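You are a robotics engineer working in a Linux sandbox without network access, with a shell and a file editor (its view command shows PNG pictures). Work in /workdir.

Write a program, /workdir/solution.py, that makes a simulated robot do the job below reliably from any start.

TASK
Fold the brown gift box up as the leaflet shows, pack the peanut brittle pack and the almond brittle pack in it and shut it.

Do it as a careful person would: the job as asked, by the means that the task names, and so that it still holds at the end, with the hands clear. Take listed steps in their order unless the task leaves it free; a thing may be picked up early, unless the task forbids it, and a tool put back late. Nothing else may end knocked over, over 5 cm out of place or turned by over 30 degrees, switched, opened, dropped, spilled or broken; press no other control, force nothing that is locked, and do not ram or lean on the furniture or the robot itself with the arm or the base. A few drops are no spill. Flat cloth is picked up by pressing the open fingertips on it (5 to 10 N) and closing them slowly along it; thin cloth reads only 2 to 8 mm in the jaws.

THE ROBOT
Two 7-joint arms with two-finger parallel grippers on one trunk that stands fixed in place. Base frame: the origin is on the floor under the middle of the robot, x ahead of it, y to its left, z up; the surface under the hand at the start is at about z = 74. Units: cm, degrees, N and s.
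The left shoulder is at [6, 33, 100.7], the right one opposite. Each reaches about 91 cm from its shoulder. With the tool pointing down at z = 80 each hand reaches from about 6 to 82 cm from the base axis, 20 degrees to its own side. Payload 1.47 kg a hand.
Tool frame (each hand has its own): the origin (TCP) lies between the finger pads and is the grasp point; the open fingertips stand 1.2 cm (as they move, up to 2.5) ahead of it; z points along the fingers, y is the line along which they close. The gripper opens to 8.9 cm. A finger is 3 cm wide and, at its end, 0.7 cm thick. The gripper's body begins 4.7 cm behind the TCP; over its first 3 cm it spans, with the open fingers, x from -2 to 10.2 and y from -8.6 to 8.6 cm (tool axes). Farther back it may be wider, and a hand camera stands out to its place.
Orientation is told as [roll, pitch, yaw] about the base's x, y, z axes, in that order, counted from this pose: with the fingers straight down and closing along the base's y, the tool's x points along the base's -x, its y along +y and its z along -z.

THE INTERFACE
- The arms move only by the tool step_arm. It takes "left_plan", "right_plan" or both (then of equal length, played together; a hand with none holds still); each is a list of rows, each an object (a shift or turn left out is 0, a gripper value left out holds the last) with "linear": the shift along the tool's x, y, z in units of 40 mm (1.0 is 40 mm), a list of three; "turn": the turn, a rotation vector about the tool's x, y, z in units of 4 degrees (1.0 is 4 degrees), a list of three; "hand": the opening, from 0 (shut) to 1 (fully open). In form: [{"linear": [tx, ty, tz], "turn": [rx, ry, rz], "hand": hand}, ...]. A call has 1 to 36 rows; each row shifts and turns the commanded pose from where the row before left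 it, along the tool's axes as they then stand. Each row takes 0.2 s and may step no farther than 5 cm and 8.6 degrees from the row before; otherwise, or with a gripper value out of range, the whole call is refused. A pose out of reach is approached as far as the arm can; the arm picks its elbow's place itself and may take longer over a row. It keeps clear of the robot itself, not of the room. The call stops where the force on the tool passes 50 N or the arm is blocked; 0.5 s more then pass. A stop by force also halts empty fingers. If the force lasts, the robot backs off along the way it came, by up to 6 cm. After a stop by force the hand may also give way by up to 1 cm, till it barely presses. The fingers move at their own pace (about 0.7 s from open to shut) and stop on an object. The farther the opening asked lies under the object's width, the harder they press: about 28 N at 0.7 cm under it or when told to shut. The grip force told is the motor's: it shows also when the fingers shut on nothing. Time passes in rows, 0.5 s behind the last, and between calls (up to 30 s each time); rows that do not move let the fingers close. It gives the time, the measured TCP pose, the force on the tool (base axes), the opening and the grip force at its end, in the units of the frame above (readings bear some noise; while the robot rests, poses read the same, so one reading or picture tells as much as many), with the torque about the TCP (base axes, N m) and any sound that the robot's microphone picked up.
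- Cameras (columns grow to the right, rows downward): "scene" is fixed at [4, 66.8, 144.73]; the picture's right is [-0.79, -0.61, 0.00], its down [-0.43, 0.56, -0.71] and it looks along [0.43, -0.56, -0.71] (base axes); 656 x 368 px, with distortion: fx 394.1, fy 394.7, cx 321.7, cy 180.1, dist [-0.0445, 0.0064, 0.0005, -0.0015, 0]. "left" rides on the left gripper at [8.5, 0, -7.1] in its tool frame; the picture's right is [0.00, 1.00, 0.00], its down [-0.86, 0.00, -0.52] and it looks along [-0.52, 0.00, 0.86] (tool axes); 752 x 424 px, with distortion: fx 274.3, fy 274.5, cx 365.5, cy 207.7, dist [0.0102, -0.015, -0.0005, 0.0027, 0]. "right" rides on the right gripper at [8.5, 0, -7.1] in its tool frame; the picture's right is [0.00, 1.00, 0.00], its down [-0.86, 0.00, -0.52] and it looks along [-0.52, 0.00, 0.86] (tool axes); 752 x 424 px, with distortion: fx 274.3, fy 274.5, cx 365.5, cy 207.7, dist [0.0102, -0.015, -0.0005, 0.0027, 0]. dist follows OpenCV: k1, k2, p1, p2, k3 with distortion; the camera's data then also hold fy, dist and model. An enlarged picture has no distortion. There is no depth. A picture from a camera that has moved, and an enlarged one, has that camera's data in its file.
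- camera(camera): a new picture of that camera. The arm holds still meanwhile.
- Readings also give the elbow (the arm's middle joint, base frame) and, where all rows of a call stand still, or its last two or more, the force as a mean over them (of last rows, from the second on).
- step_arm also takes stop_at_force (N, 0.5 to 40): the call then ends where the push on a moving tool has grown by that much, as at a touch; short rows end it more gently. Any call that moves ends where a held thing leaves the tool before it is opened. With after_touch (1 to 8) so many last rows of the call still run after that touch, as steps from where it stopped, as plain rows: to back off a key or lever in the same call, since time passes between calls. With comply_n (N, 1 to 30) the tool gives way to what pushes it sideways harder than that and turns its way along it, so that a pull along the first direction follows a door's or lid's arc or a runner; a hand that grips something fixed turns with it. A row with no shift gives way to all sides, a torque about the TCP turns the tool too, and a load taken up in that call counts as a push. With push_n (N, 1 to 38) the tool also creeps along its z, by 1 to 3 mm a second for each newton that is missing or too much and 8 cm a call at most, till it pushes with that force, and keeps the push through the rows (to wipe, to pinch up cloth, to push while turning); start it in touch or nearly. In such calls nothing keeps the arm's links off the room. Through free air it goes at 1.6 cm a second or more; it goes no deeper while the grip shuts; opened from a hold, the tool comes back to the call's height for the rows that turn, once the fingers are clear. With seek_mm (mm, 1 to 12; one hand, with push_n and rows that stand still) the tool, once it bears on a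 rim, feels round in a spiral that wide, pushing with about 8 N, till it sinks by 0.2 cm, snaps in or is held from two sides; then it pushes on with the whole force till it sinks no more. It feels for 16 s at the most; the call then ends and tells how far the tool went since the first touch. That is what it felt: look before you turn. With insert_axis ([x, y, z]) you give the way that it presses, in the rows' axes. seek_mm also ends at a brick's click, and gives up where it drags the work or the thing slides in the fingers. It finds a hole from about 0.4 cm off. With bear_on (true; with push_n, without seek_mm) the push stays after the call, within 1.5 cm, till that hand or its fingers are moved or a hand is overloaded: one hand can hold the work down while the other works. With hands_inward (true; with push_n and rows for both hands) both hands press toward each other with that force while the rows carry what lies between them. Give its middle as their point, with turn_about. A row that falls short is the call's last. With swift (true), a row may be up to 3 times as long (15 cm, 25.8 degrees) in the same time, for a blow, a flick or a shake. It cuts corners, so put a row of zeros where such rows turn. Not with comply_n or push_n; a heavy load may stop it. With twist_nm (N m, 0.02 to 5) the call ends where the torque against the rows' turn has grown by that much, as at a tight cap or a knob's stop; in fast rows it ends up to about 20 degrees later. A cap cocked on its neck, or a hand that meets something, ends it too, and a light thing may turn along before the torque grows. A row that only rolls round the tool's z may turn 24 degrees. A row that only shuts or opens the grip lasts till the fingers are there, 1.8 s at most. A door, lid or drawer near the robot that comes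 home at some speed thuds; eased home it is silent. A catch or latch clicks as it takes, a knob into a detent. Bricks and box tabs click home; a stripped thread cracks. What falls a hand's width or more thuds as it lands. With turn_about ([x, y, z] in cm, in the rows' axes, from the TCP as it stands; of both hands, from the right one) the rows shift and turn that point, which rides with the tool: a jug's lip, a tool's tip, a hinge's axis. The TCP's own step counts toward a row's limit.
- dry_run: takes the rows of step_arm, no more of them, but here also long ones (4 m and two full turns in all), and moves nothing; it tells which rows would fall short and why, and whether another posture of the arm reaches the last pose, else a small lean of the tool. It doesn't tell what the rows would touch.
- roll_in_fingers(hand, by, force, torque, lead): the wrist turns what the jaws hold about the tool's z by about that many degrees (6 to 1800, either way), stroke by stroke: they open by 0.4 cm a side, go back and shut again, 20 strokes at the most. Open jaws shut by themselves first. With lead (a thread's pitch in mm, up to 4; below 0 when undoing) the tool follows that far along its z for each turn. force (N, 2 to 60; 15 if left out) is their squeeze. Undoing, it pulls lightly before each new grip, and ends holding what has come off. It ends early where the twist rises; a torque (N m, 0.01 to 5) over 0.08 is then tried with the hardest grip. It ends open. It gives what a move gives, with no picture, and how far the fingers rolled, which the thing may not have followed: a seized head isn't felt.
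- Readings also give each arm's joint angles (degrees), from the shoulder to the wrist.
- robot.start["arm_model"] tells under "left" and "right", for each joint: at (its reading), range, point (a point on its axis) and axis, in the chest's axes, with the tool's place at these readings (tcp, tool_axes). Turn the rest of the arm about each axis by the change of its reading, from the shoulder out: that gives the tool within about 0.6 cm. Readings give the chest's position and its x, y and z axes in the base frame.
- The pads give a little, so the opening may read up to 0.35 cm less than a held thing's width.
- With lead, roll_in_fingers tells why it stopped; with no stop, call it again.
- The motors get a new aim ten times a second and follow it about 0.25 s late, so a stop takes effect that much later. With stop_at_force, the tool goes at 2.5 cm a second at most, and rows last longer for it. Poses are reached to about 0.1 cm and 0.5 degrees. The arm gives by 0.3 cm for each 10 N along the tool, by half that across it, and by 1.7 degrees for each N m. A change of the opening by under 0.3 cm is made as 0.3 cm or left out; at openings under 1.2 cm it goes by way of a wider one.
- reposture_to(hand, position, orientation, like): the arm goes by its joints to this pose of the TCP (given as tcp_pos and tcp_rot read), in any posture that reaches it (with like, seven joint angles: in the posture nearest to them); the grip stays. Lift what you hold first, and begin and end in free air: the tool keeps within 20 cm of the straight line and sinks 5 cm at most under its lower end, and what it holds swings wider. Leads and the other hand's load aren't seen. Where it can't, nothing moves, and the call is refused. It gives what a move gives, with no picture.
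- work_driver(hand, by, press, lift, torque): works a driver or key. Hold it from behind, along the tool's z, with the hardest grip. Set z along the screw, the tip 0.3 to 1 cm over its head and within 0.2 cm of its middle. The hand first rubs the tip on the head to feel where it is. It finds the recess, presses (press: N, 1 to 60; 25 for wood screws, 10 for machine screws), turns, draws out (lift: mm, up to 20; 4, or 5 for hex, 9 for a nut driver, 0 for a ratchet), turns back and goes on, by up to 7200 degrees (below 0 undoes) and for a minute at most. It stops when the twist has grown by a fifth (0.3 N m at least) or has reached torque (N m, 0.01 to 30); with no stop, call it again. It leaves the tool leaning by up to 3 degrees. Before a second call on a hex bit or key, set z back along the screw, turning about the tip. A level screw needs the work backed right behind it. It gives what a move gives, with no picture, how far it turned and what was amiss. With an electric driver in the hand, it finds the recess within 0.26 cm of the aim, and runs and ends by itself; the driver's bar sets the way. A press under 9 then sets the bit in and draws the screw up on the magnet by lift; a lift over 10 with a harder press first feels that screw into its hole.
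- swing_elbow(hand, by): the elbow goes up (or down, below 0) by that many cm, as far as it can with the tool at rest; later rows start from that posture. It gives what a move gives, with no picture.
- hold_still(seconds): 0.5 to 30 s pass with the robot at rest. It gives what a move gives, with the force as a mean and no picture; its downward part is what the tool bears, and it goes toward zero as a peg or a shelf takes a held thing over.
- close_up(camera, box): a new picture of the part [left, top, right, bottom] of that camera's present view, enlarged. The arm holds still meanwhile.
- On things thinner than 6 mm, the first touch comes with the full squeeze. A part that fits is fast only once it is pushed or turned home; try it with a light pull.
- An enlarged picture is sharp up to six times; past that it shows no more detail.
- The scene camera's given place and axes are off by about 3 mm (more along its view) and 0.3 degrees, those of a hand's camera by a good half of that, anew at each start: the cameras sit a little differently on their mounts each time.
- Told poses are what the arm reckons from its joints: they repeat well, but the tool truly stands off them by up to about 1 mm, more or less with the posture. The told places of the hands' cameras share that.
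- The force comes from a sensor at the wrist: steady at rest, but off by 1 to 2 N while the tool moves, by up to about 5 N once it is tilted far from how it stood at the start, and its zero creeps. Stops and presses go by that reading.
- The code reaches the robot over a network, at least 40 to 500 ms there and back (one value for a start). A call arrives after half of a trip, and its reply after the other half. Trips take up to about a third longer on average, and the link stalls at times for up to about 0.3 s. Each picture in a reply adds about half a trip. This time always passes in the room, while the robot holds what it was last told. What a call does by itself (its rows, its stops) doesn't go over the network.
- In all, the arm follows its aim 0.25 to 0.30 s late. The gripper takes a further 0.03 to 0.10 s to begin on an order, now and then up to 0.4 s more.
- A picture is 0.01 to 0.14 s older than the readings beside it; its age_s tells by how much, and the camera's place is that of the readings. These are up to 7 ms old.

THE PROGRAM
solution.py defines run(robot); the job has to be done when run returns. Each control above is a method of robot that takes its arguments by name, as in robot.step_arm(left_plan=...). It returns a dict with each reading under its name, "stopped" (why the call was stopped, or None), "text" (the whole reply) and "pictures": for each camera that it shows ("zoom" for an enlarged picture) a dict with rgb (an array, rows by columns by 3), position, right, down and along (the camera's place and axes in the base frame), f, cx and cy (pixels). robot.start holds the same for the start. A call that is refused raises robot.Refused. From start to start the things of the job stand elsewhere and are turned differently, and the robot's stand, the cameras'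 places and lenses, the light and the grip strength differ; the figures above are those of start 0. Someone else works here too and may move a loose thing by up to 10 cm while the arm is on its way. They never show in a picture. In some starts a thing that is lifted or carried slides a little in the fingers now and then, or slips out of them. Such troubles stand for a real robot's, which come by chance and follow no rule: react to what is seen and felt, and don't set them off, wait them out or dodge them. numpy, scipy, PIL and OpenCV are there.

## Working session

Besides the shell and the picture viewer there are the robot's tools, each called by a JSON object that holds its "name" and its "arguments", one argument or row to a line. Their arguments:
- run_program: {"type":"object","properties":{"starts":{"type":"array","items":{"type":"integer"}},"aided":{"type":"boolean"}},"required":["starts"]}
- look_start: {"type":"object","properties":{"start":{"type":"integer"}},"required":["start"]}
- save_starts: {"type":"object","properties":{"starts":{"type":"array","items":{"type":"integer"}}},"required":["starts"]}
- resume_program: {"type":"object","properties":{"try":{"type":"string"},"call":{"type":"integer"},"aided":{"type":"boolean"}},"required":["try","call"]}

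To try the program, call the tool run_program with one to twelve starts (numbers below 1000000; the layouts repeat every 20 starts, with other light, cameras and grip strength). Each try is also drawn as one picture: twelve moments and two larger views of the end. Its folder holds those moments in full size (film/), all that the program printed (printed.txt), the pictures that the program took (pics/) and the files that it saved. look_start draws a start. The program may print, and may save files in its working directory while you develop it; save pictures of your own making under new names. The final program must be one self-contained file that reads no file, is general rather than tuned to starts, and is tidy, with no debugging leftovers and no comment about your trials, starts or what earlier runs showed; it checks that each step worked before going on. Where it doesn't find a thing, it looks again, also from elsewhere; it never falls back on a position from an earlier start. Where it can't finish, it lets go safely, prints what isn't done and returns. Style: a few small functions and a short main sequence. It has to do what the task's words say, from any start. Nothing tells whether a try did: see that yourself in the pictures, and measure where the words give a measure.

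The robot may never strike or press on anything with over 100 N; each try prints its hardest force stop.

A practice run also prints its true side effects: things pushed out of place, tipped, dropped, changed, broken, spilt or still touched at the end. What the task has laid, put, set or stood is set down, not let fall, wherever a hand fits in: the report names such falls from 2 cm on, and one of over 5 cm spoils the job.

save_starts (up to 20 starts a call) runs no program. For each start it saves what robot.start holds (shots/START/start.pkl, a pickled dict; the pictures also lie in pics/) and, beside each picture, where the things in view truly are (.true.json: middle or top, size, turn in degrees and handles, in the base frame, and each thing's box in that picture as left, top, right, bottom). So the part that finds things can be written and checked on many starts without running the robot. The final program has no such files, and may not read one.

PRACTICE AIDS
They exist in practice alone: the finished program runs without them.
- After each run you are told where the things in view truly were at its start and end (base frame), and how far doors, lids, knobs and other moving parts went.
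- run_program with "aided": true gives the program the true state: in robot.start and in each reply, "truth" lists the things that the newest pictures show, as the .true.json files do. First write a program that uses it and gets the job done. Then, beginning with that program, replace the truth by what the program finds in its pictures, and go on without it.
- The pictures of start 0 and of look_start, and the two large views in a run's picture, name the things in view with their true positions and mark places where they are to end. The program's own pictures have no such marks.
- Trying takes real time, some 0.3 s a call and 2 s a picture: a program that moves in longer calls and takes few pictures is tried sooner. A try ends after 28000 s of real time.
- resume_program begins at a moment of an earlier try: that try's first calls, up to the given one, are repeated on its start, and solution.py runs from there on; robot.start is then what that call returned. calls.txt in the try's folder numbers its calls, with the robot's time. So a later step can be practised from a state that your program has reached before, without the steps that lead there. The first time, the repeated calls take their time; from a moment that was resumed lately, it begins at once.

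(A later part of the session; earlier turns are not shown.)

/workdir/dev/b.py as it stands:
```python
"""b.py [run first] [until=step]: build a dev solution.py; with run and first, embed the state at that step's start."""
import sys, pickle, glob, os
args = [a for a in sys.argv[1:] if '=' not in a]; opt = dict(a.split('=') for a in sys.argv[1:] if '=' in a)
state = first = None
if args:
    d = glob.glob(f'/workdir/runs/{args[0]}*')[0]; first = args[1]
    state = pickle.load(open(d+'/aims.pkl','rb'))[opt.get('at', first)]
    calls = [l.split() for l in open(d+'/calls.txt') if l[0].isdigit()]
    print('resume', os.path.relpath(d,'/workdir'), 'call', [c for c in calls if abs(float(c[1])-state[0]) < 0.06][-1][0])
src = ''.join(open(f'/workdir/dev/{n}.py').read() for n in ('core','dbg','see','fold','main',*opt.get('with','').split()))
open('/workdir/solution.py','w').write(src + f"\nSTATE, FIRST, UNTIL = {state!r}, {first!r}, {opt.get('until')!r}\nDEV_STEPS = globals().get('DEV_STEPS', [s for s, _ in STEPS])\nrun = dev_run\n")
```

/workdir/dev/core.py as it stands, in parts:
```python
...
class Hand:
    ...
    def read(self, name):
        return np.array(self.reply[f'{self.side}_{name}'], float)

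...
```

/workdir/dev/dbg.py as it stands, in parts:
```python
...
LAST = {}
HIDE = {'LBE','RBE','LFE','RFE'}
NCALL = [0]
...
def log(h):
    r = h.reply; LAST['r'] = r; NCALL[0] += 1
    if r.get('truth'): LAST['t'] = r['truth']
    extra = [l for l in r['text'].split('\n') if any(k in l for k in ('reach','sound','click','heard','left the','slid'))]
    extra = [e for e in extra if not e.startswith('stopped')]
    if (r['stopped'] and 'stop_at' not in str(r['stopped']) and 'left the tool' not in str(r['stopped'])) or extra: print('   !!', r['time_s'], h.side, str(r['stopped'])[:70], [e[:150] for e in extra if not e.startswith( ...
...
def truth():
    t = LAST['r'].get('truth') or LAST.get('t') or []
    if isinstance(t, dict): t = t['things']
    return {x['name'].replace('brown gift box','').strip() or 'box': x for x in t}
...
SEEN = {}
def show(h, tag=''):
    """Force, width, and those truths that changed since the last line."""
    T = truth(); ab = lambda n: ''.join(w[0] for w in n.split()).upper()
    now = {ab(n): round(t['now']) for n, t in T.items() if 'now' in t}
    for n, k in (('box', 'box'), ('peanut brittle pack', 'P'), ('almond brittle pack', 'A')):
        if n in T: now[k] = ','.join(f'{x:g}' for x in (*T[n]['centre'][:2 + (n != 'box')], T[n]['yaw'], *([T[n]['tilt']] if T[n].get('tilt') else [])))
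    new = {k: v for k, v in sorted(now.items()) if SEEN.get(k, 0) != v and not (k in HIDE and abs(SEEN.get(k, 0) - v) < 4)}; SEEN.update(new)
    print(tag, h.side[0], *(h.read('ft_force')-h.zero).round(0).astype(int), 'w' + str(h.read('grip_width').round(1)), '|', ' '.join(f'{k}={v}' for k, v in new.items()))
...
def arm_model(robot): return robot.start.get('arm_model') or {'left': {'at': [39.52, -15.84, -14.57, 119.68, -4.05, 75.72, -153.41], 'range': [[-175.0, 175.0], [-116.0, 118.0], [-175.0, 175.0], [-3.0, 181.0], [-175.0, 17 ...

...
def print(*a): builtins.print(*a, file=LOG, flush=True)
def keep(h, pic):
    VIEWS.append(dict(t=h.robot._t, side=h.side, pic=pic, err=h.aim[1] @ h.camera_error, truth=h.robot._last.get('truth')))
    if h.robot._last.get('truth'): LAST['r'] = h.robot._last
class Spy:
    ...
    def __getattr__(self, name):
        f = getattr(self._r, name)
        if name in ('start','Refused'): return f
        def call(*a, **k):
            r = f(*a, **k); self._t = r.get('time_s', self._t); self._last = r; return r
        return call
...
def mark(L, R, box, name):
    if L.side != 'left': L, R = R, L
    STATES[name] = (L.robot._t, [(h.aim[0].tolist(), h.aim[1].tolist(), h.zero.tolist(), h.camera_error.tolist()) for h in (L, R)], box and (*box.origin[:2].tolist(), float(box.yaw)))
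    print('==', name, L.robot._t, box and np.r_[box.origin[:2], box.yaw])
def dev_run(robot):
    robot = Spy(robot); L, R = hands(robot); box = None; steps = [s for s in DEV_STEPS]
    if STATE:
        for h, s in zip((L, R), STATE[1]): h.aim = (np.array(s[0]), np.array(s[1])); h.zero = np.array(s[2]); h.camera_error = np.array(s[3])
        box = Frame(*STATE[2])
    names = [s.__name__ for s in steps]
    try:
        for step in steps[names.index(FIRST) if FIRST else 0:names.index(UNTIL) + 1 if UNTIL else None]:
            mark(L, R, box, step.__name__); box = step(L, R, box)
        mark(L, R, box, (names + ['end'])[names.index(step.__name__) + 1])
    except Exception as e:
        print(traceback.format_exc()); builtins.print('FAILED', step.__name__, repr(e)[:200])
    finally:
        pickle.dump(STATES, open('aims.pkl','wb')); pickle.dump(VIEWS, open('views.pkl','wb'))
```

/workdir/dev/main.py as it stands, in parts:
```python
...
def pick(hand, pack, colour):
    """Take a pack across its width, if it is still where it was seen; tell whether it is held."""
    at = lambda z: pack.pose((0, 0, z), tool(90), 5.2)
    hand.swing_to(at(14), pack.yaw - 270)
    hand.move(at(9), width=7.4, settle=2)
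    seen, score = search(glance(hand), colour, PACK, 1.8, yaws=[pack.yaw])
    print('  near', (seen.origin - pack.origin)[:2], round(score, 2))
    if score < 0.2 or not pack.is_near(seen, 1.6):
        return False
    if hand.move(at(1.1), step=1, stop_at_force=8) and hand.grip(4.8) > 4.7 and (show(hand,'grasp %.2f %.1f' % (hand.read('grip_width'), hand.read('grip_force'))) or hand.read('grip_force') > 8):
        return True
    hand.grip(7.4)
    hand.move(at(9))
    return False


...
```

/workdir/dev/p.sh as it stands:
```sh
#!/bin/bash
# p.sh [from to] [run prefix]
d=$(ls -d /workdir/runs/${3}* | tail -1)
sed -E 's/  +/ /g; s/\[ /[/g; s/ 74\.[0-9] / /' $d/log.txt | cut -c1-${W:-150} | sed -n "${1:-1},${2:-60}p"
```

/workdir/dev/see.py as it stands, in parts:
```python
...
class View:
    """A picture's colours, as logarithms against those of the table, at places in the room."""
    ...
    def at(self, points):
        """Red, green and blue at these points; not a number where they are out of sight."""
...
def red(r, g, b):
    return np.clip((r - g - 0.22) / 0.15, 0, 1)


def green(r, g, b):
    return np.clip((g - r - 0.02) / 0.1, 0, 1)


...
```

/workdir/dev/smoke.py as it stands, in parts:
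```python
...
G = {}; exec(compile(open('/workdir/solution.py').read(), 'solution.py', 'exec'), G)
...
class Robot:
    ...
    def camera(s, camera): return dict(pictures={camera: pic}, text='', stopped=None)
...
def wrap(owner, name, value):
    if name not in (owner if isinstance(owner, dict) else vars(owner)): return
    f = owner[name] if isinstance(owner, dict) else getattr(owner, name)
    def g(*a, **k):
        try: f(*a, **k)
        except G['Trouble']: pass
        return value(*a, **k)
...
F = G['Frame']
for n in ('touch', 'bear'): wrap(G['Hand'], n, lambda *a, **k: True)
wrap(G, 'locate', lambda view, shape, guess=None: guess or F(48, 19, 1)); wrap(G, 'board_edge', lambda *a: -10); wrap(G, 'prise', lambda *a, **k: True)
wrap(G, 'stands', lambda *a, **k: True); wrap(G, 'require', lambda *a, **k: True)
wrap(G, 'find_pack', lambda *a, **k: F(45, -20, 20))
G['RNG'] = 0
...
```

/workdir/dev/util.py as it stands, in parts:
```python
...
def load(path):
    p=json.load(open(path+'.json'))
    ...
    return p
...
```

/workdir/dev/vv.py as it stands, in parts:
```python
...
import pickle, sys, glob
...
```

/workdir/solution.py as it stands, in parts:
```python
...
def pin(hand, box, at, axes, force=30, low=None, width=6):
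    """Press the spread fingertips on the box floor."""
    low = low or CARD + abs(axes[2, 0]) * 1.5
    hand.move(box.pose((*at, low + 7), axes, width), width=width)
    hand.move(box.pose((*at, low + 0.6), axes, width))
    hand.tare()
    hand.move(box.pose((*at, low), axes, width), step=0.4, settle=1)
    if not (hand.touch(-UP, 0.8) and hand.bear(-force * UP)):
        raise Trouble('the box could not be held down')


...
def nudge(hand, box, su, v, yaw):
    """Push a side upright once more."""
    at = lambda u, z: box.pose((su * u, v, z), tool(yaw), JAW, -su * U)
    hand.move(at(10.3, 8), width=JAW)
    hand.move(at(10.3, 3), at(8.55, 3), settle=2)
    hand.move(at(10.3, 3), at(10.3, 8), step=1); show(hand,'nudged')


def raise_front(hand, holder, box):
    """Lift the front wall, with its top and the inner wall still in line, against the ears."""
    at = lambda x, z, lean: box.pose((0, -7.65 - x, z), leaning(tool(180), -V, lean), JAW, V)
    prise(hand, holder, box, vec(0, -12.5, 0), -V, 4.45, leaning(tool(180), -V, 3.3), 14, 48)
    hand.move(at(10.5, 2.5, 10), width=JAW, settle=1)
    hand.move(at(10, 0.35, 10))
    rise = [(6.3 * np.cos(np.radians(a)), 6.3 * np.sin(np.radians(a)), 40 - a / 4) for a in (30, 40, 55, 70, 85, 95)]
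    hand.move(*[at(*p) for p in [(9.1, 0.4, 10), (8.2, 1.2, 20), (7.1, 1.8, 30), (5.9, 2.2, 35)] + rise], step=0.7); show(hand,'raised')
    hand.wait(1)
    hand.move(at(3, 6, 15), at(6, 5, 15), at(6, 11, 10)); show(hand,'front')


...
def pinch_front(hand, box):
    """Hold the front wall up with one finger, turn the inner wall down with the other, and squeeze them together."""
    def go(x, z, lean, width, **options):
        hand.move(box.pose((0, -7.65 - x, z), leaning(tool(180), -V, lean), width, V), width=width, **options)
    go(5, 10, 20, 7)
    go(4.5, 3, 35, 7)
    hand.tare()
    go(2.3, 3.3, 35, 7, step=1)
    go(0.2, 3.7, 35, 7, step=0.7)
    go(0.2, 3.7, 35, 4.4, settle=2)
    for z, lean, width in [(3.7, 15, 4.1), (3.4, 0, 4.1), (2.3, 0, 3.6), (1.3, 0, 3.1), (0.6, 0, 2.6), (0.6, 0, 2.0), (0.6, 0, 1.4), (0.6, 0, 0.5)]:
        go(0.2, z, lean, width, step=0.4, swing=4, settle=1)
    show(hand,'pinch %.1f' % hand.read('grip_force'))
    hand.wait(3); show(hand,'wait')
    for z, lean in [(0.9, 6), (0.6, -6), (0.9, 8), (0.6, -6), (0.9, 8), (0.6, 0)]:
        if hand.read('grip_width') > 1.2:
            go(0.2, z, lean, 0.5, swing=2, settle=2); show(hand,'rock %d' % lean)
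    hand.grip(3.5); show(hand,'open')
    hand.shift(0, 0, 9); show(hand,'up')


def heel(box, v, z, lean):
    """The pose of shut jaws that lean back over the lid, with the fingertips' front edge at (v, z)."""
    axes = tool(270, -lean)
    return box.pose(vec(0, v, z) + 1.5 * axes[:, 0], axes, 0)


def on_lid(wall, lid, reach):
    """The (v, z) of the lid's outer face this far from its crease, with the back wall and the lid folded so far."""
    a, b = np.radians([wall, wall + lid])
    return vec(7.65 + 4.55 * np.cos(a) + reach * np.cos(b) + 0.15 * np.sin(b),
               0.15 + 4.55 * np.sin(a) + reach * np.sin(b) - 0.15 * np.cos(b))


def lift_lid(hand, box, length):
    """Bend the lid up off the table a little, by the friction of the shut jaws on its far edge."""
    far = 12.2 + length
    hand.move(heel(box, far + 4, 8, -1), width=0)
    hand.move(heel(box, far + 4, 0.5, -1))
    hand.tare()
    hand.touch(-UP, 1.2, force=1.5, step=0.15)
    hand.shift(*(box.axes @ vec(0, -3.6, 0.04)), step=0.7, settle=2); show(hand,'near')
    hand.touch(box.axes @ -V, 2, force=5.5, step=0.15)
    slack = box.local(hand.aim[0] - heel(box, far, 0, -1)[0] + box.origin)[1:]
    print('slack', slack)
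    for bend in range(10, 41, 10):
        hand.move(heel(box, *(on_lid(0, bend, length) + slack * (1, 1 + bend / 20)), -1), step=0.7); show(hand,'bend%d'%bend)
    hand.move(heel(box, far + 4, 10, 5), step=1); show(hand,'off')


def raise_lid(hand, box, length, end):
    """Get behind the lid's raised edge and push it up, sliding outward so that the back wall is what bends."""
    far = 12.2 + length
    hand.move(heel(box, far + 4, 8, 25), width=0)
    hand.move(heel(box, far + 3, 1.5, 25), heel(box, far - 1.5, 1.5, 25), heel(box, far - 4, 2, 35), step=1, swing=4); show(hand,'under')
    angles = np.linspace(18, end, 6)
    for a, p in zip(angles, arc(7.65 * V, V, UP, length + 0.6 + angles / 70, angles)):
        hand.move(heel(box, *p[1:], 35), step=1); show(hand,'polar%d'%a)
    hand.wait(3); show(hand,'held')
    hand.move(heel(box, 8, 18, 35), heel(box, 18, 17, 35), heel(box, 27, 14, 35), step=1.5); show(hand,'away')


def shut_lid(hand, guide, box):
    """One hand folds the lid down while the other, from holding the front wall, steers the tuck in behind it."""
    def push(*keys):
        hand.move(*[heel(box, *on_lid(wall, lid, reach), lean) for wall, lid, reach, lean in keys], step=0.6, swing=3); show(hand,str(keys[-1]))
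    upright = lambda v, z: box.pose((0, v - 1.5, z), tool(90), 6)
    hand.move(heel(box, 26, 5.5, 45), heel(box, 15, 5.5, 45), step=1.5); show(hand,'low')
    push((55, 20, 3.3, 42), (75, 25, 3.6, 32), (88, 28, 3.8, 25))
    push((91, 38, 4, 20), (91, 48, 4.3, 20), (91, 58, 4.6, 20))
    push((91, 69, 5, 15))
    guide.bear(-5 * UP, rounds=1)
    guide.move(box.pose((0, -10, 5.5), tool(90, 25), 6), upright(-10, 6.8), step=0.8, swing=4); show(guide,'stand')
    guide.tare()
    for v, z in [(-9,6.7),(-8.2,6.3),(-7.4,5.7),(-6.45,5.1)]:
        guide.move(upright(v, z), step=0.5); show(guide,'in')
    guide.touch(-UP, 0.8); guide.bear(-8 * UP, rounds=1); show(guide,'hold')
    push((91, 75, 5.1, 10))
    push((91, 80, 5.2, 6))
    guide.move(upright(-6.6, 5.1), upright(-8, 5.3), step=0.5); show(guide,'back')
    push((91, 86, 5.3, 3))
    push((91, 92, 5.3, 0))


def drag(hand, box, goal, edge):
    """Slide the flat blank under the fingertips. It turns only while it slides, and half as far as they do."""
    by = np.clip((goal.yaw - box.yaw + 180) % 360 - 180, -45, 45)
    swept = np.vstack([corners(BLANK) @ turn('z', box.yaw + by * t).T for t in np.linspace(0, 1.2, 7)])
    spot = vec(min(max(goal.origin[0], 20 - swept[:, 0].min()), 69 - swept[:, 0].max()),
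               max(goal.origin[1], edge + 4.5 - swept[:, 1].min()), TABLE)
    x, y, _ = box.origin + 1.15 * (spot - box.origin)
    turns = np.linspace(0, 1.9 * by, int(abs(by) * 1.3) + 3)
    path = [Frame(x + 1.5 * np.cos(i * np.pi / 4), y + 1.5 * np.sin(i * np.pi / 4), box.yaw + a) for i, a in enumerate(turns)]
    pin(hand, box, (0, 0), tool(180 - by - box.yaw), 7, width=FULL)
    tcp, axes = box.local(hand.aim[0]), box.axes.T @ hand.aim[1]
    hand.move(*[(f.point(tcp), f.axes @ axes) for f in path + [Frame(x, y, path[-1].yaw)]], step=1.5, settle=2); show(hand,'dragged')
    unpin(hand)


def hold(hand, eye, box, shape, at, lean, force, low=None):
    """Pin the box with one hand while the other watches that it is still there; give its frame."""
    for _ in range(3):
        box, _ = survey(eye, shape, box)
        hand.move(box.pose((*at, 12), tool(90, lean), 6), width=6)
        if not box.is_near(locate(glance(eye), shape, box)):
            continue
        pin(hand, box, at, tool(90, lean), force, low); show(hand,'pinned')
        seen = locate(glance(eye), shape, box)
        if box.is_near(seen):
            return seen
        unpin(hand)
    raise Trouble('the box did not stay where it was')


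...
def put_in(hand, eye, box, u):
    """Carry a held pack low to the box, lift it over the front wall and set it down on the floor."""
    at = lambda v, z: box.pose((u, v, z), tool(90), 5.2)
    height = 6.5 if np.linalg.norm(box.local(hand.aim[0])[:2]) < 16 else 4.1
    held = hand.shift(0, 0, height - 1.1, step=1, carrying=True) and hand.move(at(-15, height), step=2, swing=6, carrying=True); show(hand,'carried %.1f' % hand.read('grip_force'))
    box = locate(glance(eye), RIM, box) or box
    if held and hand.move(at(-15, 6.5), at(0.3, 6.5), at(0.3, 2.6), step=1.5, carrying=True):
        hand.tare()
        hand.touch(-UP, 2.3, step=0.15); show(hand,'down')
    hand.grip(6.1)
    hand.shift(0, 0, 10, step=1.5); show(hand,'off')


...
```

```bash
cd /workdir && dev/p.sh 1 200
```

```text
== pack 882.2 [45.96 11.66 0.24]
 refit [-0.02 -1.08] -0.2 1.0
 pack red [47.04 -26.16] 88.3 0.82 1.0
 in box [1.07 -36.74] 88.3
 near [-0.04 0.16] 0.76
grasp 5.04 6.3 r 0 0 0 w5.0 | A=46.6,-35.5,75.7,-92 BW=40 FW=89 IW=90 L=14 LBE=89 LF=58 LFE=90 LLW=99 P=46.9,-26.1,75.7,-92 RFE=90 RLW=100 WT=89 box=4
 refit [0.02 0.09] 0.2 1.0
 pack red [46.98 -26.05] 88.1 0.73 0.99
 in box [0.84 -36.73] 87.9
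 near [0.02 0.05] 0.76
grasp 4.99 6.8 r 0 0 0 w5.0 | P=46.9,-26,75.7,-92
 refit [-0.01 -0.15] -0.0 1.0
 pack red [46.98 -25.98] 88.1 0.74 0.99
 in box [0.88 -36.51] 87.8
 near [0.02 -0.02] 0.74
grasp 5.04 6.8 r -1 0 0 w5.0 | 
Traceback (most recent call last):
 File "solution.py", line 262, in dev_run
 mark(L, R, box, step.__name__); box = step(L, R, box)
 ~~~~^^^^^^^^^^^
 File "solution.py", line 870, in pack
 raise Trouble('a pack could not be put in')
<run_path>.Trouble: a pack could not be put in
```

```bash
cd /workdir && sed -i 's/hand.grip(4.8) > 4.7/hand.grip(4.7) > 4.7/; s/hand.read(.grip_force.) > 8)/hand.read("grip_force") > 4)/' dev/main.py && python3 dev/b.py 070 pack && grep -n "grip(4.7)" solution.py
```

```text
resume runs/070_start10 call 469
835:    if hand.move(at(1.1), step=1, stop_at_force=8) and hand.grip(4.7) > 4.7 and (show(hand,'grasp %.2f %.1f' % (hand.read('grip_width'), hand.read('grip_force'))) or hand.read("grip_force") > 4):
```

{"name": "resume_program", "arguments": {
  "try": "runs/070_start10",
  "call": 469,
  "aided": true
}}

```text
start 10: the program ran to its end; ended at 1102 s after 144 calls; force stops 0; side effects: none; picture: runs/072_start10/film.png
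truly, at the start (base frame, cm): brown gift box middle [46.4, 16.8, 74.1], turned -144.0 degrees; peanut brittle pack middle [46.9, -26.1, 75.7], turned -92.0 degrees; brown gift box inside top [46.5, 16.7, 74.3], turned -144.0 degrees; almond brittle pack middle [46.6, -35.5, 75.7], turned -92.0 degrees; brown gift box front wall middle [40.6, 24.8, 74.1], turned to -0.0 degrees (shut 90.0, open 0.0); brown gift box wall top middle [39.1, 26.9, 74.1], turned to -0.0 degrees (shut 90.0, open 0.0); brittle board middle [46.7, -30.8, 74.4], turned -92.0 degrees; brown gift box inner wall middle [37.6, 29.0, 74.1], turned to 0.0 degrees (shut 90.0, open 0.0); brown gift box right front ear middle [31.6, 18.6, 74.1], turned to -0.0 degrees (shut 90.0, open 0.0); brown gift box right side middle [37.6, 10.4, 74.1], turned to 0.0 degrees (shut 90.0, open 0.0); brown gift box right lid wing middle [49.9, -4.9, 74.1], turned to 0.0 degrees (shut 90.0, open 0.0); brown gift box left front ear middle [49.3, 31.4, 74.1], turned to -0.0 degrees (shut 90.0, open 0.0); brown gift box left side middle [55.3, 23.2, 74.1], turned to 0.0 degrees (shut 90.0, open 0.0); brown gift box back wall middle [52.2, 8.8, 74.1], turned to -0.0 degrees (shut 90.0, open 0.0); brown gift box right back ear middle [43.4, 2.4, 74.1], turned to 0.0 degrees (shut 90.0, open 0.0); brown gift box left back ear middle [61.0, 15.2, 74.1], turned to 0.0 degrees (shut 90.0, open 0.0)
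truly, at the end (base frame, cm): brown gift box middle [46.0, 10.9, 74.1], turned 0.0 degrees; brown gift box inside top [46.0, 11.0, 74.3], turned 0.0 degrees; brown gift box left lid wing middle [38.1, 11.2, 76.9], turned to 99.1 degrees (shut 90.0, open 0.0); brown gift box left side middle [37.3, 10.8, 76.4], turned to 89.1 degrees (shut 90.0, open 0.0); brown gift box lid middle [46.0, 11.5, 78.6], turned to 92.4 degrees (shut 90.0, open 0.0); brown gift box wall top middle [46.0, 3.5, 78.7], turned to 88.8 degrees (shut 90.0, open 0.0); brown gift box lid flap middle [46.0, 4.3, 76.8], turned to 87.2 degrees (shut 90.0, open 0.0); brown gift box left back ear middle [39.8, 18.1, 76.4], turned to 89.4 degrees (shut 90.0, open 0.0); brown gift box inner wall middle [46.0, 3.9, 76.5], turned to 90.3 degrees (shut 90.0, open 0.0); brown gift box front wall middle [46.0, 3.2, 76.4], turned to 89.3 degrees (shut 90.0, open 0.0); brown gift box back wall middle [45.9, 18.6, 76.4], turned to 87.6 degrees (shut 90.0, open 0.0); brown gift box right lid wing middle [53.9, 11.3, 77.0], turned to 99.6 degrees (shut 90.0, open 0.0); brittle board middle [46.7, -30.8, 74.4], turned -92.0 degrees; brown gift box right side middle [54.6, 10.9, 76.4], turned to 89.6 degrees (shut 90.0, open 0.0)
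truly, parts that move: brown gift box front wall turns from 90 (shut) to 0 (open) degrees: -0 at the start, -0 to 89.4 on the way, 89.3 at the end; brown gift box wall top turns from 90 (shut) to 0 (open) degrees: -0 at the start, -0 to 88.8 on the way, 88.8 at the end; brown gift box inner wall turns from 90 (shut) to 0 (open) degrees: 0 at the start, 0 to 90.3 on the way, 90.3 at the end; brown gift box right front ear turns from 90 (shut) to 0 (open) degrees: -0 at the start, -0 to 89.6 on the way, 89.6 at the end; brown gift box right side turns from 90 (shut) to 0 (open) degrees: 0 at the start, 0 to 89.6 on the way, 89.6 at the end; brown gift box right lid wing turns from 90 (shut) to 0 (open) degrees: 0 at the start, 0 to 99.6 on the way, 99.6 at the end; brown gift box left front ear turns from 90 (shut) to 0 (open) degrees: -0 at the start, -0 to 89.6 on the way, 89.6 at the end; brown gift box left side turns from 90 (shut) to 0 (open) degrees: 0 at the start, 0 to 89.1 on the way, 89.1 at the end
```

```bash
cd /workdir && dev/p.sh 1 200
```

```text
== pack 882.2 [45.96 11.66 0.24]
 refit [-0.02 -1.08] -0.2 1.0
 pack red [47.04 -26.16] 88.3 0.82 1.0
 in box [1.06 -36.75] 88.3
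 near [-0.04 0.16] 0.76
grasp 4.99 9.1 r 0 0 0 w5.0 | A=46.6,-35.5,75.7,-92 BW=40 FW=89 IW=90 L=14 LBE=89 LF=58 LFE=90 LLW=99 P=46.9,-26.1,75.7,-92 RFE=90 RLW=100 WT=89 box=4
carried 8.2 r 0 0 -1 w5.0 | LS=89 P=49.5,-4.2,78.7,180 RBE=89 RS=90
 refit [-0. -0.09] -0.2 0.97
down r 0 0 2 w5.0 | P=49.5,11,75.2,180
off r 0 0 1 w6.2 | 
 refit [0.1 0.44] 0.4 0.84
 pack red [49.65 11.02] -0.5 0.74 1.0
 in box [3.61 -0.04] -1.0
 refit [-0.13 -0.26] -0.4 1.0
 pack green [46.78 -35.87] 87.2 0.57 0.97
 pack green [46.73 -35.5 ] 87.8 0.63 1.0
 in box [0.74 -46.27] 87.7
 near [-0.23 -0. ] 0.59
grasp 4.99 9.3 r -1 0 2 w5.0 | A=46.6,-35.4,75.7,-92
carried 8.7 r 0 0 0 w5.0 | A=42.5,-3.9,78.4,-180
 refit [0.04 -0.18] 0.1 0.94
down r 0 -1 4 w5.0 | A=42.5,11.2,75.2,-180
off r 0 0 1 w6.2 | P=49.6,11.1,75.2,180
 refit [0.01 -0.04] 0.1 0.93
 pack green [41.62 7. ] 91.0 0.5 0.25
 pack green [42.7 11.28] 0.1 0.51 0.86
 pack green [41.55 8.4 ] 92.5 0.41 0.31
 pack green [42.7 11.07] -0.1 0.47 0.86
 in box [-3.22 0.36] -0.3
== shut 1017.7 [45.92 10.73 0.18]
 refit [0.09 0.03] -0.0 0.89
 refit [0.01 -0.04] -0.2 0.88
pinned r 0 1 19 w6.2 | 
 refit [0.02 -0.01] -0.2 0.86
low l 0 1 0 w0.0 | 
(88, 28, 3.8, 25) l 0 2 -1 w0.0 | BW=89 L=25 LF=59
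(91, 58, 4.6, 20) l 0 3 1 w0.0 | BW=91 L=56
(91, 69, 5, 15) l 0 4 2 w0.0 | L=67
stand r 0 0 0 w5.9 | L=68 LF=58 P=49.6,11,75.2,180
in r 0 0 0 w5.9 | BW=90
in r 0 -2 0 w5.9 | L=67 LF=66
in r 1 -2 0 w5.8 | LF=83
in r 0 -2 0 w5.9 | L=68 LF=100
hold r -1 0 7 w5.9 | BW=88 L=71 LF=97
(91, 75, 5.1, 10) l -2 4 5 w0.0 | BW=91 L=72 LF=101
(91, 80, 5.2, 6) l 0 4 4 w0.0 | L=76
back r 0 0 0 w5.9 | BW=90 L=77 LF=97 box=46,10.9,0
(91, 86, 5.3, 3) l -1 2 2 w0.0 | L=84 LF=95
(91, 92, 5.3, 0) l 0 2 4 w0.0 | L=90 LF=90
off l 0 1 -1 w0.0 | BW=88 L=92 LF=87
rest l 0 1 -1 w0.0 | 
lid below [np.float64(5.6)]
== end 1102.0 [46.03 10.75 0.01]
```

View /workdir/runs/072_start10/film.png

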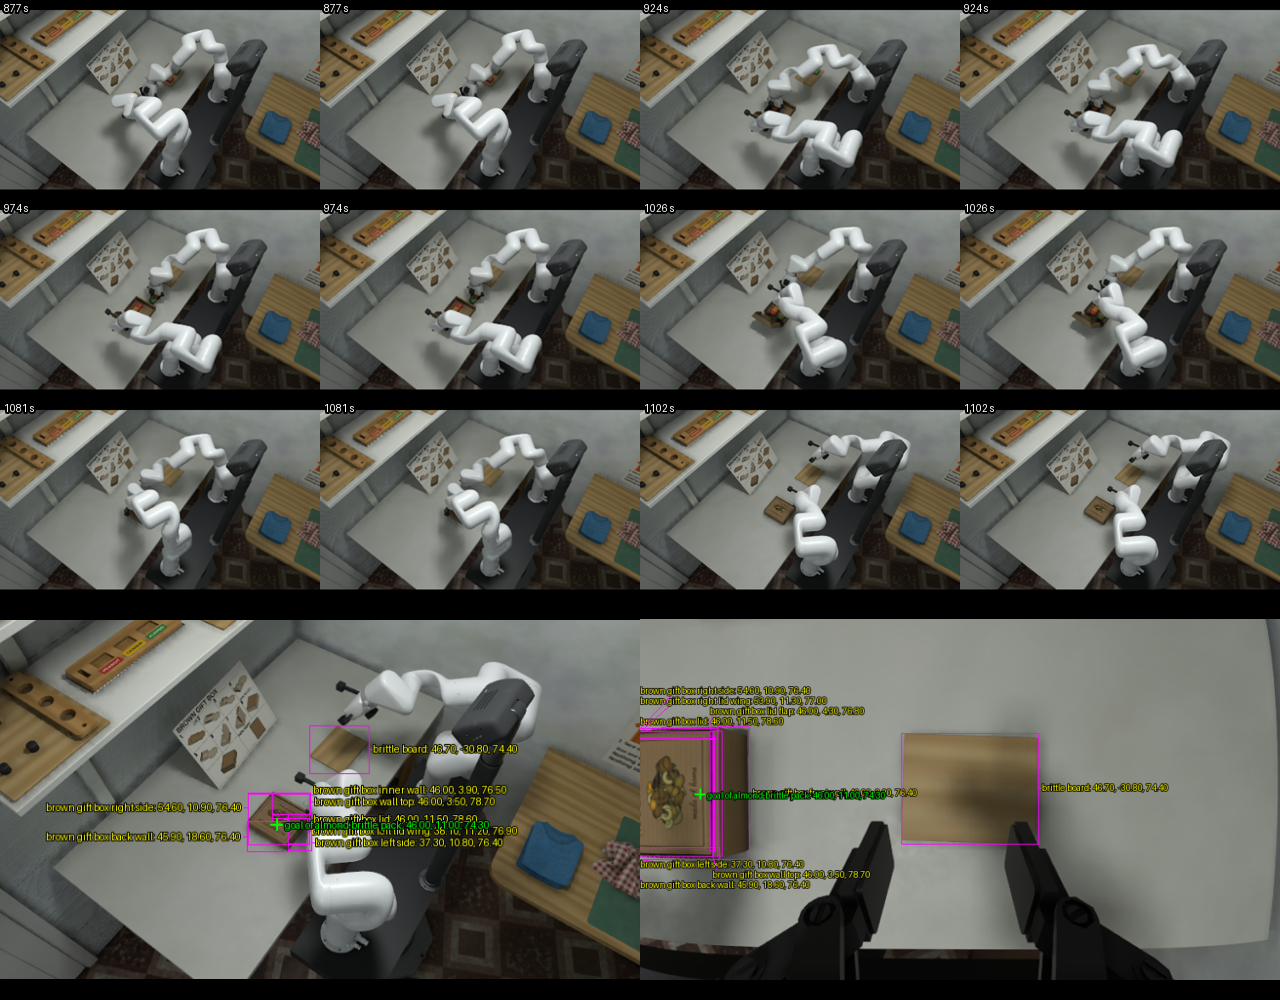

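```bash
cd /workdir && python3 - <<'EOF'
import pickle
V=pickle.load(open('runs/072_start10/views.pkl','rb'))
print([(i,v['side'],v['t']) for i,v in enumerate(V)])
EOF
python3 dev/vv.py 072 4,5,12,13,14,15,19,20 2>/dev/null
```

```text
[(0, 'left', 891.3), (1, 'right', 894.9), (2, 'right', 899.6), (3, 'left', 911.4), (4, 'left', 942.8), (5, 'right', 946.3), (6, 'left', 948.9), (7, 'right', 952.9), (8, 'right', 956.2), (9, 'right', 961.8), (10, 'left', 974.3), (11, 'left', 1004.1), (12, 'right', 1007.8), (13, 'right', 1010.9), (14, 'right', 1014.4), (15, 'right', 1017.7), (16, 'left', 1024.5), (17, 'left', 1026.3), (18, 'left', 1038.8), (19, 'right', 1093.1), (20, 'left', 1102.0)]
21
```

```bash
cd /workdir && cat > dev/v7.py <<'EOF'
import pickle, sys, glob
exec(open('/workdir/dev/core.py').read()); exec(open('/workdir/dev/see.py').read())
Vs=pickle.load(open(glob.glob(f'/workdir/runs/{sys.argv[1]}*')[0]+'/views.pkl','rb')); rows=[]
x,y=np.mgrid[62:30:-0.125,25:-10:-0.125]; P=np.stack([x,y,x*0+76],-1)
for i in map(int,sys.argv[2].split(',')):
    w=View(Vs[i]['pic']); L=w.at(P); im=np.nan_to_num(np.clip(np.exp(np.stack(L[::-1],-1))*300,0,255))
    g=np.nan_to_num(green(*L),nan=.4)*255; r=np.nan_to_num(red(*L),nan=.4)*255
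    rows.append(np.vstack([im,np.stack([g*0,g,r],-1)]))
cv2.imwrite('/workdir/dev/a.jpg',np.uint8(np.hstack(rows)))
EOF
python3 dev/v7.py 072 12,13,14,11,16
```

```text
(no output)
```

View /workdir/dev/a.jpg

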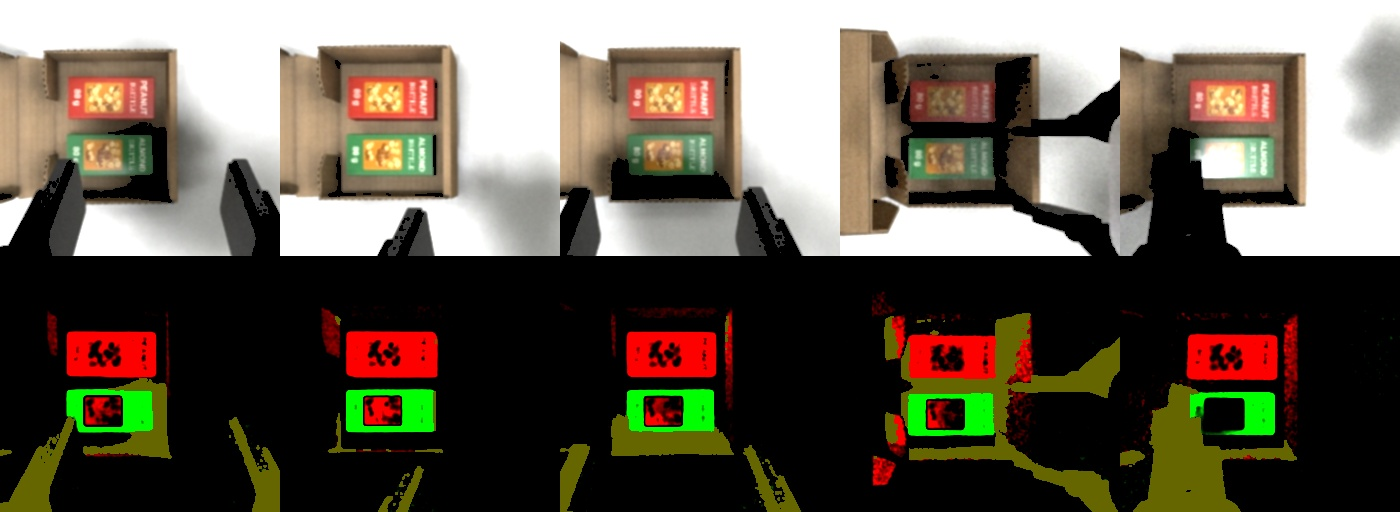

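```bash
cd /workdir && mkdir -p dev/old && cp dev/{core,see,fold,main,dbg,b}.py dev/old/ && cat > dev/core.py <<'EOF'
"""Fold the gift box up as its leaflet shows, put the two brittle packs in and shut it.

Places on the box are (u, v, z) in cm from the middle of its floor: u along the front wall, v toward the lid, z up.
Creases spring back, so each flap is folded well beyond the angle at which it is to stay.
"""
import re
from collections import namedtuple

import cv2
import numpy as np
from scipy.ndimage import map_coordinates
from scipy.spatial.transform import Rotation

U, V, UP = np.eye(3)
DOWN = np.diag([-1.0, 1.0, -1.0])
TABLE, CARD = 74.0, 0.3
FULL, HALF = 8.87, 4.4


class Trouble(Exception):
    """A step could not be done."""


def attempts(trouble, count=3):
    """Count the tries at something, and give up when they run out."""
    yield from range(count)
    raise Trouble(trouble)


# ---- Geometry

def vec(*values):
    return np.array(values, float)


def turn(axis, degrees):
    return Rotation.from_euler(axis, degrees, degrees=True).as_matrix()


def tool(yaw, roll=0.0, pitch=0.0):
    """Fingers down, turned by yaw, then the hand leant toward -y (roll) and +x (pitch)."""
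    return turn('y', pitch) @ turn('x', roll) @ turn('z', yaw) @ DOWN


def leaning(axes, toward, degrees):
    return Rotation.from_rotvec(np.cross(UP, toward) * degrees, degrees=True).as_matrix() @ axes


def arc(hinge, start, toward, radii, angles):
    """Points round a crease."""
    return [hinge + r * (start * np.cos(a) + toward * np.sin(a)) for r, a in np.broadcast(radii, np.radians(angles))]


def tip_reach(width):
    """How far the fingertips stand ahead of the TCP at this opening."""
    return np.sqrt(30.25 - (width / 2 - 0.89) ** 2) - 2.98


class Frame:
    """A place and heading on the table."""

    def __init__(self, x, y, yaw):
        self.origin, self.yaw, self.axes = vec(x, y, TABLE), yaw, turn('z', yaw)

    def point(self, p):
        return self.origin + np.asarray(p, float) @ self.axes.T

    def local(self, p):
        return (np.asarray(p, float) - self.origin) @ self.axes

    def is_near(self, other, distance=0.8, degrees=3):
        return bool(other) and (np.linalg.norm(self.origin - other.origin) < distance
                                and abs((self.yaw - other.yaw + 180) % 360 - 180) < degrees)

    def pose(self, tip, axes, width, pad=(0, 0, 0)):
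        """The TCP pose that puts the fingertips' middle, or the edge of the pad facing `pad`, at tip."""
        across = axes[:, 1] * np.sign(axes[:, 1] @ pad) * width / 2
        return self.point(np.asarray(tip, float) + across - axes[:, 2] * tip_reach(width)), self.axes @ axes


# ---- The arms

class Hand:
    """One arm, with the pose that it was last told."""

    def __init__(self, robot, side):
        self.robot, self.side, self.reply, self.other = robot, side, robot.start, None
        self.aim = self.measured()
        self.zero, self.camera_error = vec(0, 0, 0), vec(0, 0, 0)
        self.pinning, self.clicks = False, 0

    def call(self, control, **arguments):
        self.reply = control(**arguments)
        self.clicks += ''.join(re.findall('heard:.*', self.reply['text'])).count('click')
        log(self)  #D

    def read(self, name):
        return np.array(self.reply[f'{self.side}_{name}'], float)

    def measured(self):
        return self.read('tcp_pos'), turn('xyz', self.read('tcp_rot')) @ DOWN

    def route(self, poses, step, swing):
        """The poses, filled in so that each is one row from the one before."""
        route, (p, axes) = [], self.aim
        for goal, goal_axes in poses:
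            twist = Rotation.from_matrix(axes.T @ goal_axes).as_rotvec()
            n = int(max(np.linalg.norm(goal - p) / step, np.degrees(np.linalg.norm(twist)) / swing) - 1e-6) + 1
            route += [(p + (goal - p) * i / n, axes @ Rotation.from_rotvec(twist * i / n).as_matrix())
                      for i in range(1, n + 1)]
            p, axes = goal, goal_axes
        return route

    def move(self, *poses, step=3.5, swing=7.0, width=None, settle=0, carrying=False, **options):
        """Go through the poses; tell whether the last was reached. Losing a touched thing stops only a carry."""
        route = self.route(poses, step, swing)
        route += [route[-1] if route else self.aim] * settle
        while route:
            part = route[:36]
            rows = [{'linear': ((q - p) @ axes / 4).tolist(),
                     'turn': (Rotation.from_matrix(axes.T @ after).as_rotvec(degrees=True) / 4).tolist()}
                    for (p, axes), (q, after) in zip([self.aim] + part, part)]
            if width is not None:
                rows = [dict(row, hand=min(width / FULL, 1.0)) for row in rows]
            self.call(self.robot.step_arm, **{self.side + '_plan': rows}, **options)
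            why = self.reply['stopped'] or ''
            if not why and 'out of reach' not in self.reply['text']:
                self.aim, route = part[-1], route[36:]
                continue
            self.aim = self.measured()
            self.other.resume(self.reply)
            if carrying or 'left the tool' not in why:
                return False
            route = self.route(route[max(int(re.search(r'row (\d+)', why)[1]) - 2, 0):], step, swing)
        return True

    def resume(self, reply):
        """A stop of the other arm slackens this one too: take up the old pose again."""
        self.reply, before = reply, self.aim
        self.aim = self.measured()
        if np.linalg.norm(before[0] - self.aim[0]) > 0.3:
            self.move(before, step=1)

    def swing_to(self, pose, yaw):
        """Go by the joints, elbow up, to a pose in free air; yaw tells how the wrist is to be wound."""
        p, axes = pose
        sign = 1 if self.side == 'left' else -1
        bearing = np.degrees(np.arctan2(33 - sign * p[1], p[0] - 6))
        like = vec(bearing, 15, 0, 110, 0, 80, np.clip(bearing - 180 + sign * yaw, -170, 170))
        angles = Rotation.from_matrix(axes @ DOWN).as_euler('xyz', degrees=True)
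        self.call(self.robot.reposture_to, hand=self.side, position=p.tolist(), orientation=angles.tolist(),
                  like=like.tolist())
        self.aim = self.measured()
        self.move(pose)

    def shift(self, *by, **options):
        return self.move((self.aim[0] + by, self.aim[1]), **options)

    def back_off(self, distance, **options):
        self.shift(*(-distance * self.aim[1][:, 2]), **options)

    def grip(self, width):
        self.move(width=width, settle=4)
        return float(self.read('grip_width'))

    def wait(self, seconds):
        self.call(self.robot.hold_still, seconds=seconds)

    def tare(self):
        self.move(settle=3)
        self.zero = self.read('ft_force')

    def push(self):
        """The force that the tool puts on what it touches."""
        return self.zero - self.read('ft_force')

    def give(self):
        """How far the tool yields for each newton, as a matrix: a little in each joint and a little all round."""
        model, spin, offset, lines = self.robot.start['arm_model'][self.side], np.eye(3), np.zeros(3), []
        for axis, point, by in zip(model['axis'], model['point'], self.read('joint angles') - model['at']):
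            axis, point = spin @ axis, spin @ point + offset
            lines.append((axis, point))
            step = Rotation.from_rotvec(axis * by, degrees=True).as_matrix()
            spin, offset = step @ spin, step @ (offset - point) + point
        levers = np.array([np.cross(axis, spin @ model['tcp'] + offset - point) for axis, point in lines])
        return 12e-6 * levers.T @ levers + 0.018 * np.eye(3)

    def touch(self, way, most, force=2.0, step=0.12):
        """Creep along way, by at most that far, until the tool meets something."""
        for _ in np.arange(0, most, step):
            if self.push() @ way > force:
                return True
            self.shift(*(way * step), settle=2)
        return self.push() @ way > force

    def bear(self, force, rounds=3):
        """Make the tool, which is in touch, push with this force; less where the arm would bend too far."""
        for _ in range(rounds):
            bent = self.aim[0] - self.measured()[0] + self.give() @ (force - self.push())
            goal = force * min(1, 3.2 / np.linalg.norm(bent))
            if np.linalg.norm(goal - self.push()) > 0.8 + 0.05 * np.linalg.norm(goal):
                self.shift(*(self.give() @ (goal - self.push())), step=0.4, settle=2)
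        return np.linalg.norm(goal - self.push()) < 2.5 + 0.15 * np.linalg.norm(goal)

    def pin(self, box, at, axes, force, low=None, width=6):
        """Press the spread fingertips down on the box; tell whether they hold it."""
        low = low or CARD + abs(axes[2, 0]) * 1.5
        self.move(box.pose((*at, low + 7), axes, width), width=width)
        self.move(box.pose((*at, low + 0.6), axes, width))
        self.tare()
        self.pinning = True
        self.move(box.pose((*at, low), axes, width), step=0.4, settle=1)
        return self.touch(-UP, 0.8) and self.bear(-force * UP)

    def unpin(self):
        if self.pinning:
            self.pinning = False
            self.bear(-8 * UP, rounds=1)
            self.shift(*(self.give() @ UP * 16), step=0.5)
            self.back_off(9)
EOF
cat > dev/see.py <<'EOF'


# ---- Seeing

# Right halves of outlines, front to back, as (u, v, height); height 0 starts a stretch that is no firm edge.
FRONT = [(0, -16.95, .3), (3.1, -16.95, 0), (3.2, -17.25, .3), (6.2, -17.25, 0), (6.3, -16.95, .3), (8, -16.95, .3),
         (8.35, -13, 0)]
SIDES = [(8.9, -13, .3), (11.85, -13, .3), (12.85, -11.05, .3), (12.85, -7.4, 0), (13.05, -7.2, .3), (13.05, 7.45, 0),
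         (12.9, 7.6, .3), (12.9, 10.6, .3), (11.9, 12.6, 0)]
LID = [(8.7, 12.6, 0), (10.4, 14.2, .3), (11.85, 16.8, .3), (11.85, 24.3, .3), (8.2, 25.7, 0), (7.7, 26.4, .3),
       (6.5, 30.1, .3), (0, 30.1, 0)]
WALLS = [(0, -7.8, 4.75), (8.75, -7.8, 4.5), (8.75, 7.5, 0)]
BLANK, OPEN = FRONT + SIDES + LID, FRONT + [(8.7, -13, 0)] + LID
TRAY, RIM, BACK = WALLS + LID, WALLS + [(0, 7.5, 0)], [(0, 12.6, 0)] + LID
PACK = [(0, -5.4, 1.8), (2.6, -5.4, 1.8), (2.6, 5.4, 1.8), (0, 5.4, 0)]


def corners(shape):
    """The whole outline of a shape, counterclockwise."""
    half = np.array(shape, float) * (1, 1, 0)
    return np.vstack([half, half[::-1] * (-1, 1, 1)])


def edges(shape):
    """Points along a shape's firm edges, at their heights, and the outward normals there."""
    points, normals = [], []
    for (u, v, height), (u2, v2, _) in zip(shape, shape[1:]):
        length = np.hypot(u2 - u, v2 - v)
        for t in np.arange(0.4, length - 0.3, 0.4) / length if height else []:
            for side in (1, -1):
                points.append((side * (u + t * (u2 - u)), v + t * (v2 - v), height))
                normals.append((side * (v2 - v) / length, (u - u2) / length, 0))
    return np.array(points), np.array(normals)


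class View:
    """A picture's colours, as logarithms against those of the table, at places in the room."""

    def __init__(self, picture, error):
        self.camera, self.position = picture, picture['position'] + error
        light = np.log(cv2.GaussianBlur(picture['rgb'].astype(np.float32), (0, 0), 0.8) + 3)
        self.light = light - np.median(light[light[..., 2] >= np.percentile(light[..., 2], 80)], axis=0)
        self.light[self.light.max(axis=2) < -1.65] = np.nan

    def at(self, points):
        """Red, green and blue at these points; not a number where they are out of sight."""
        c = self.camera
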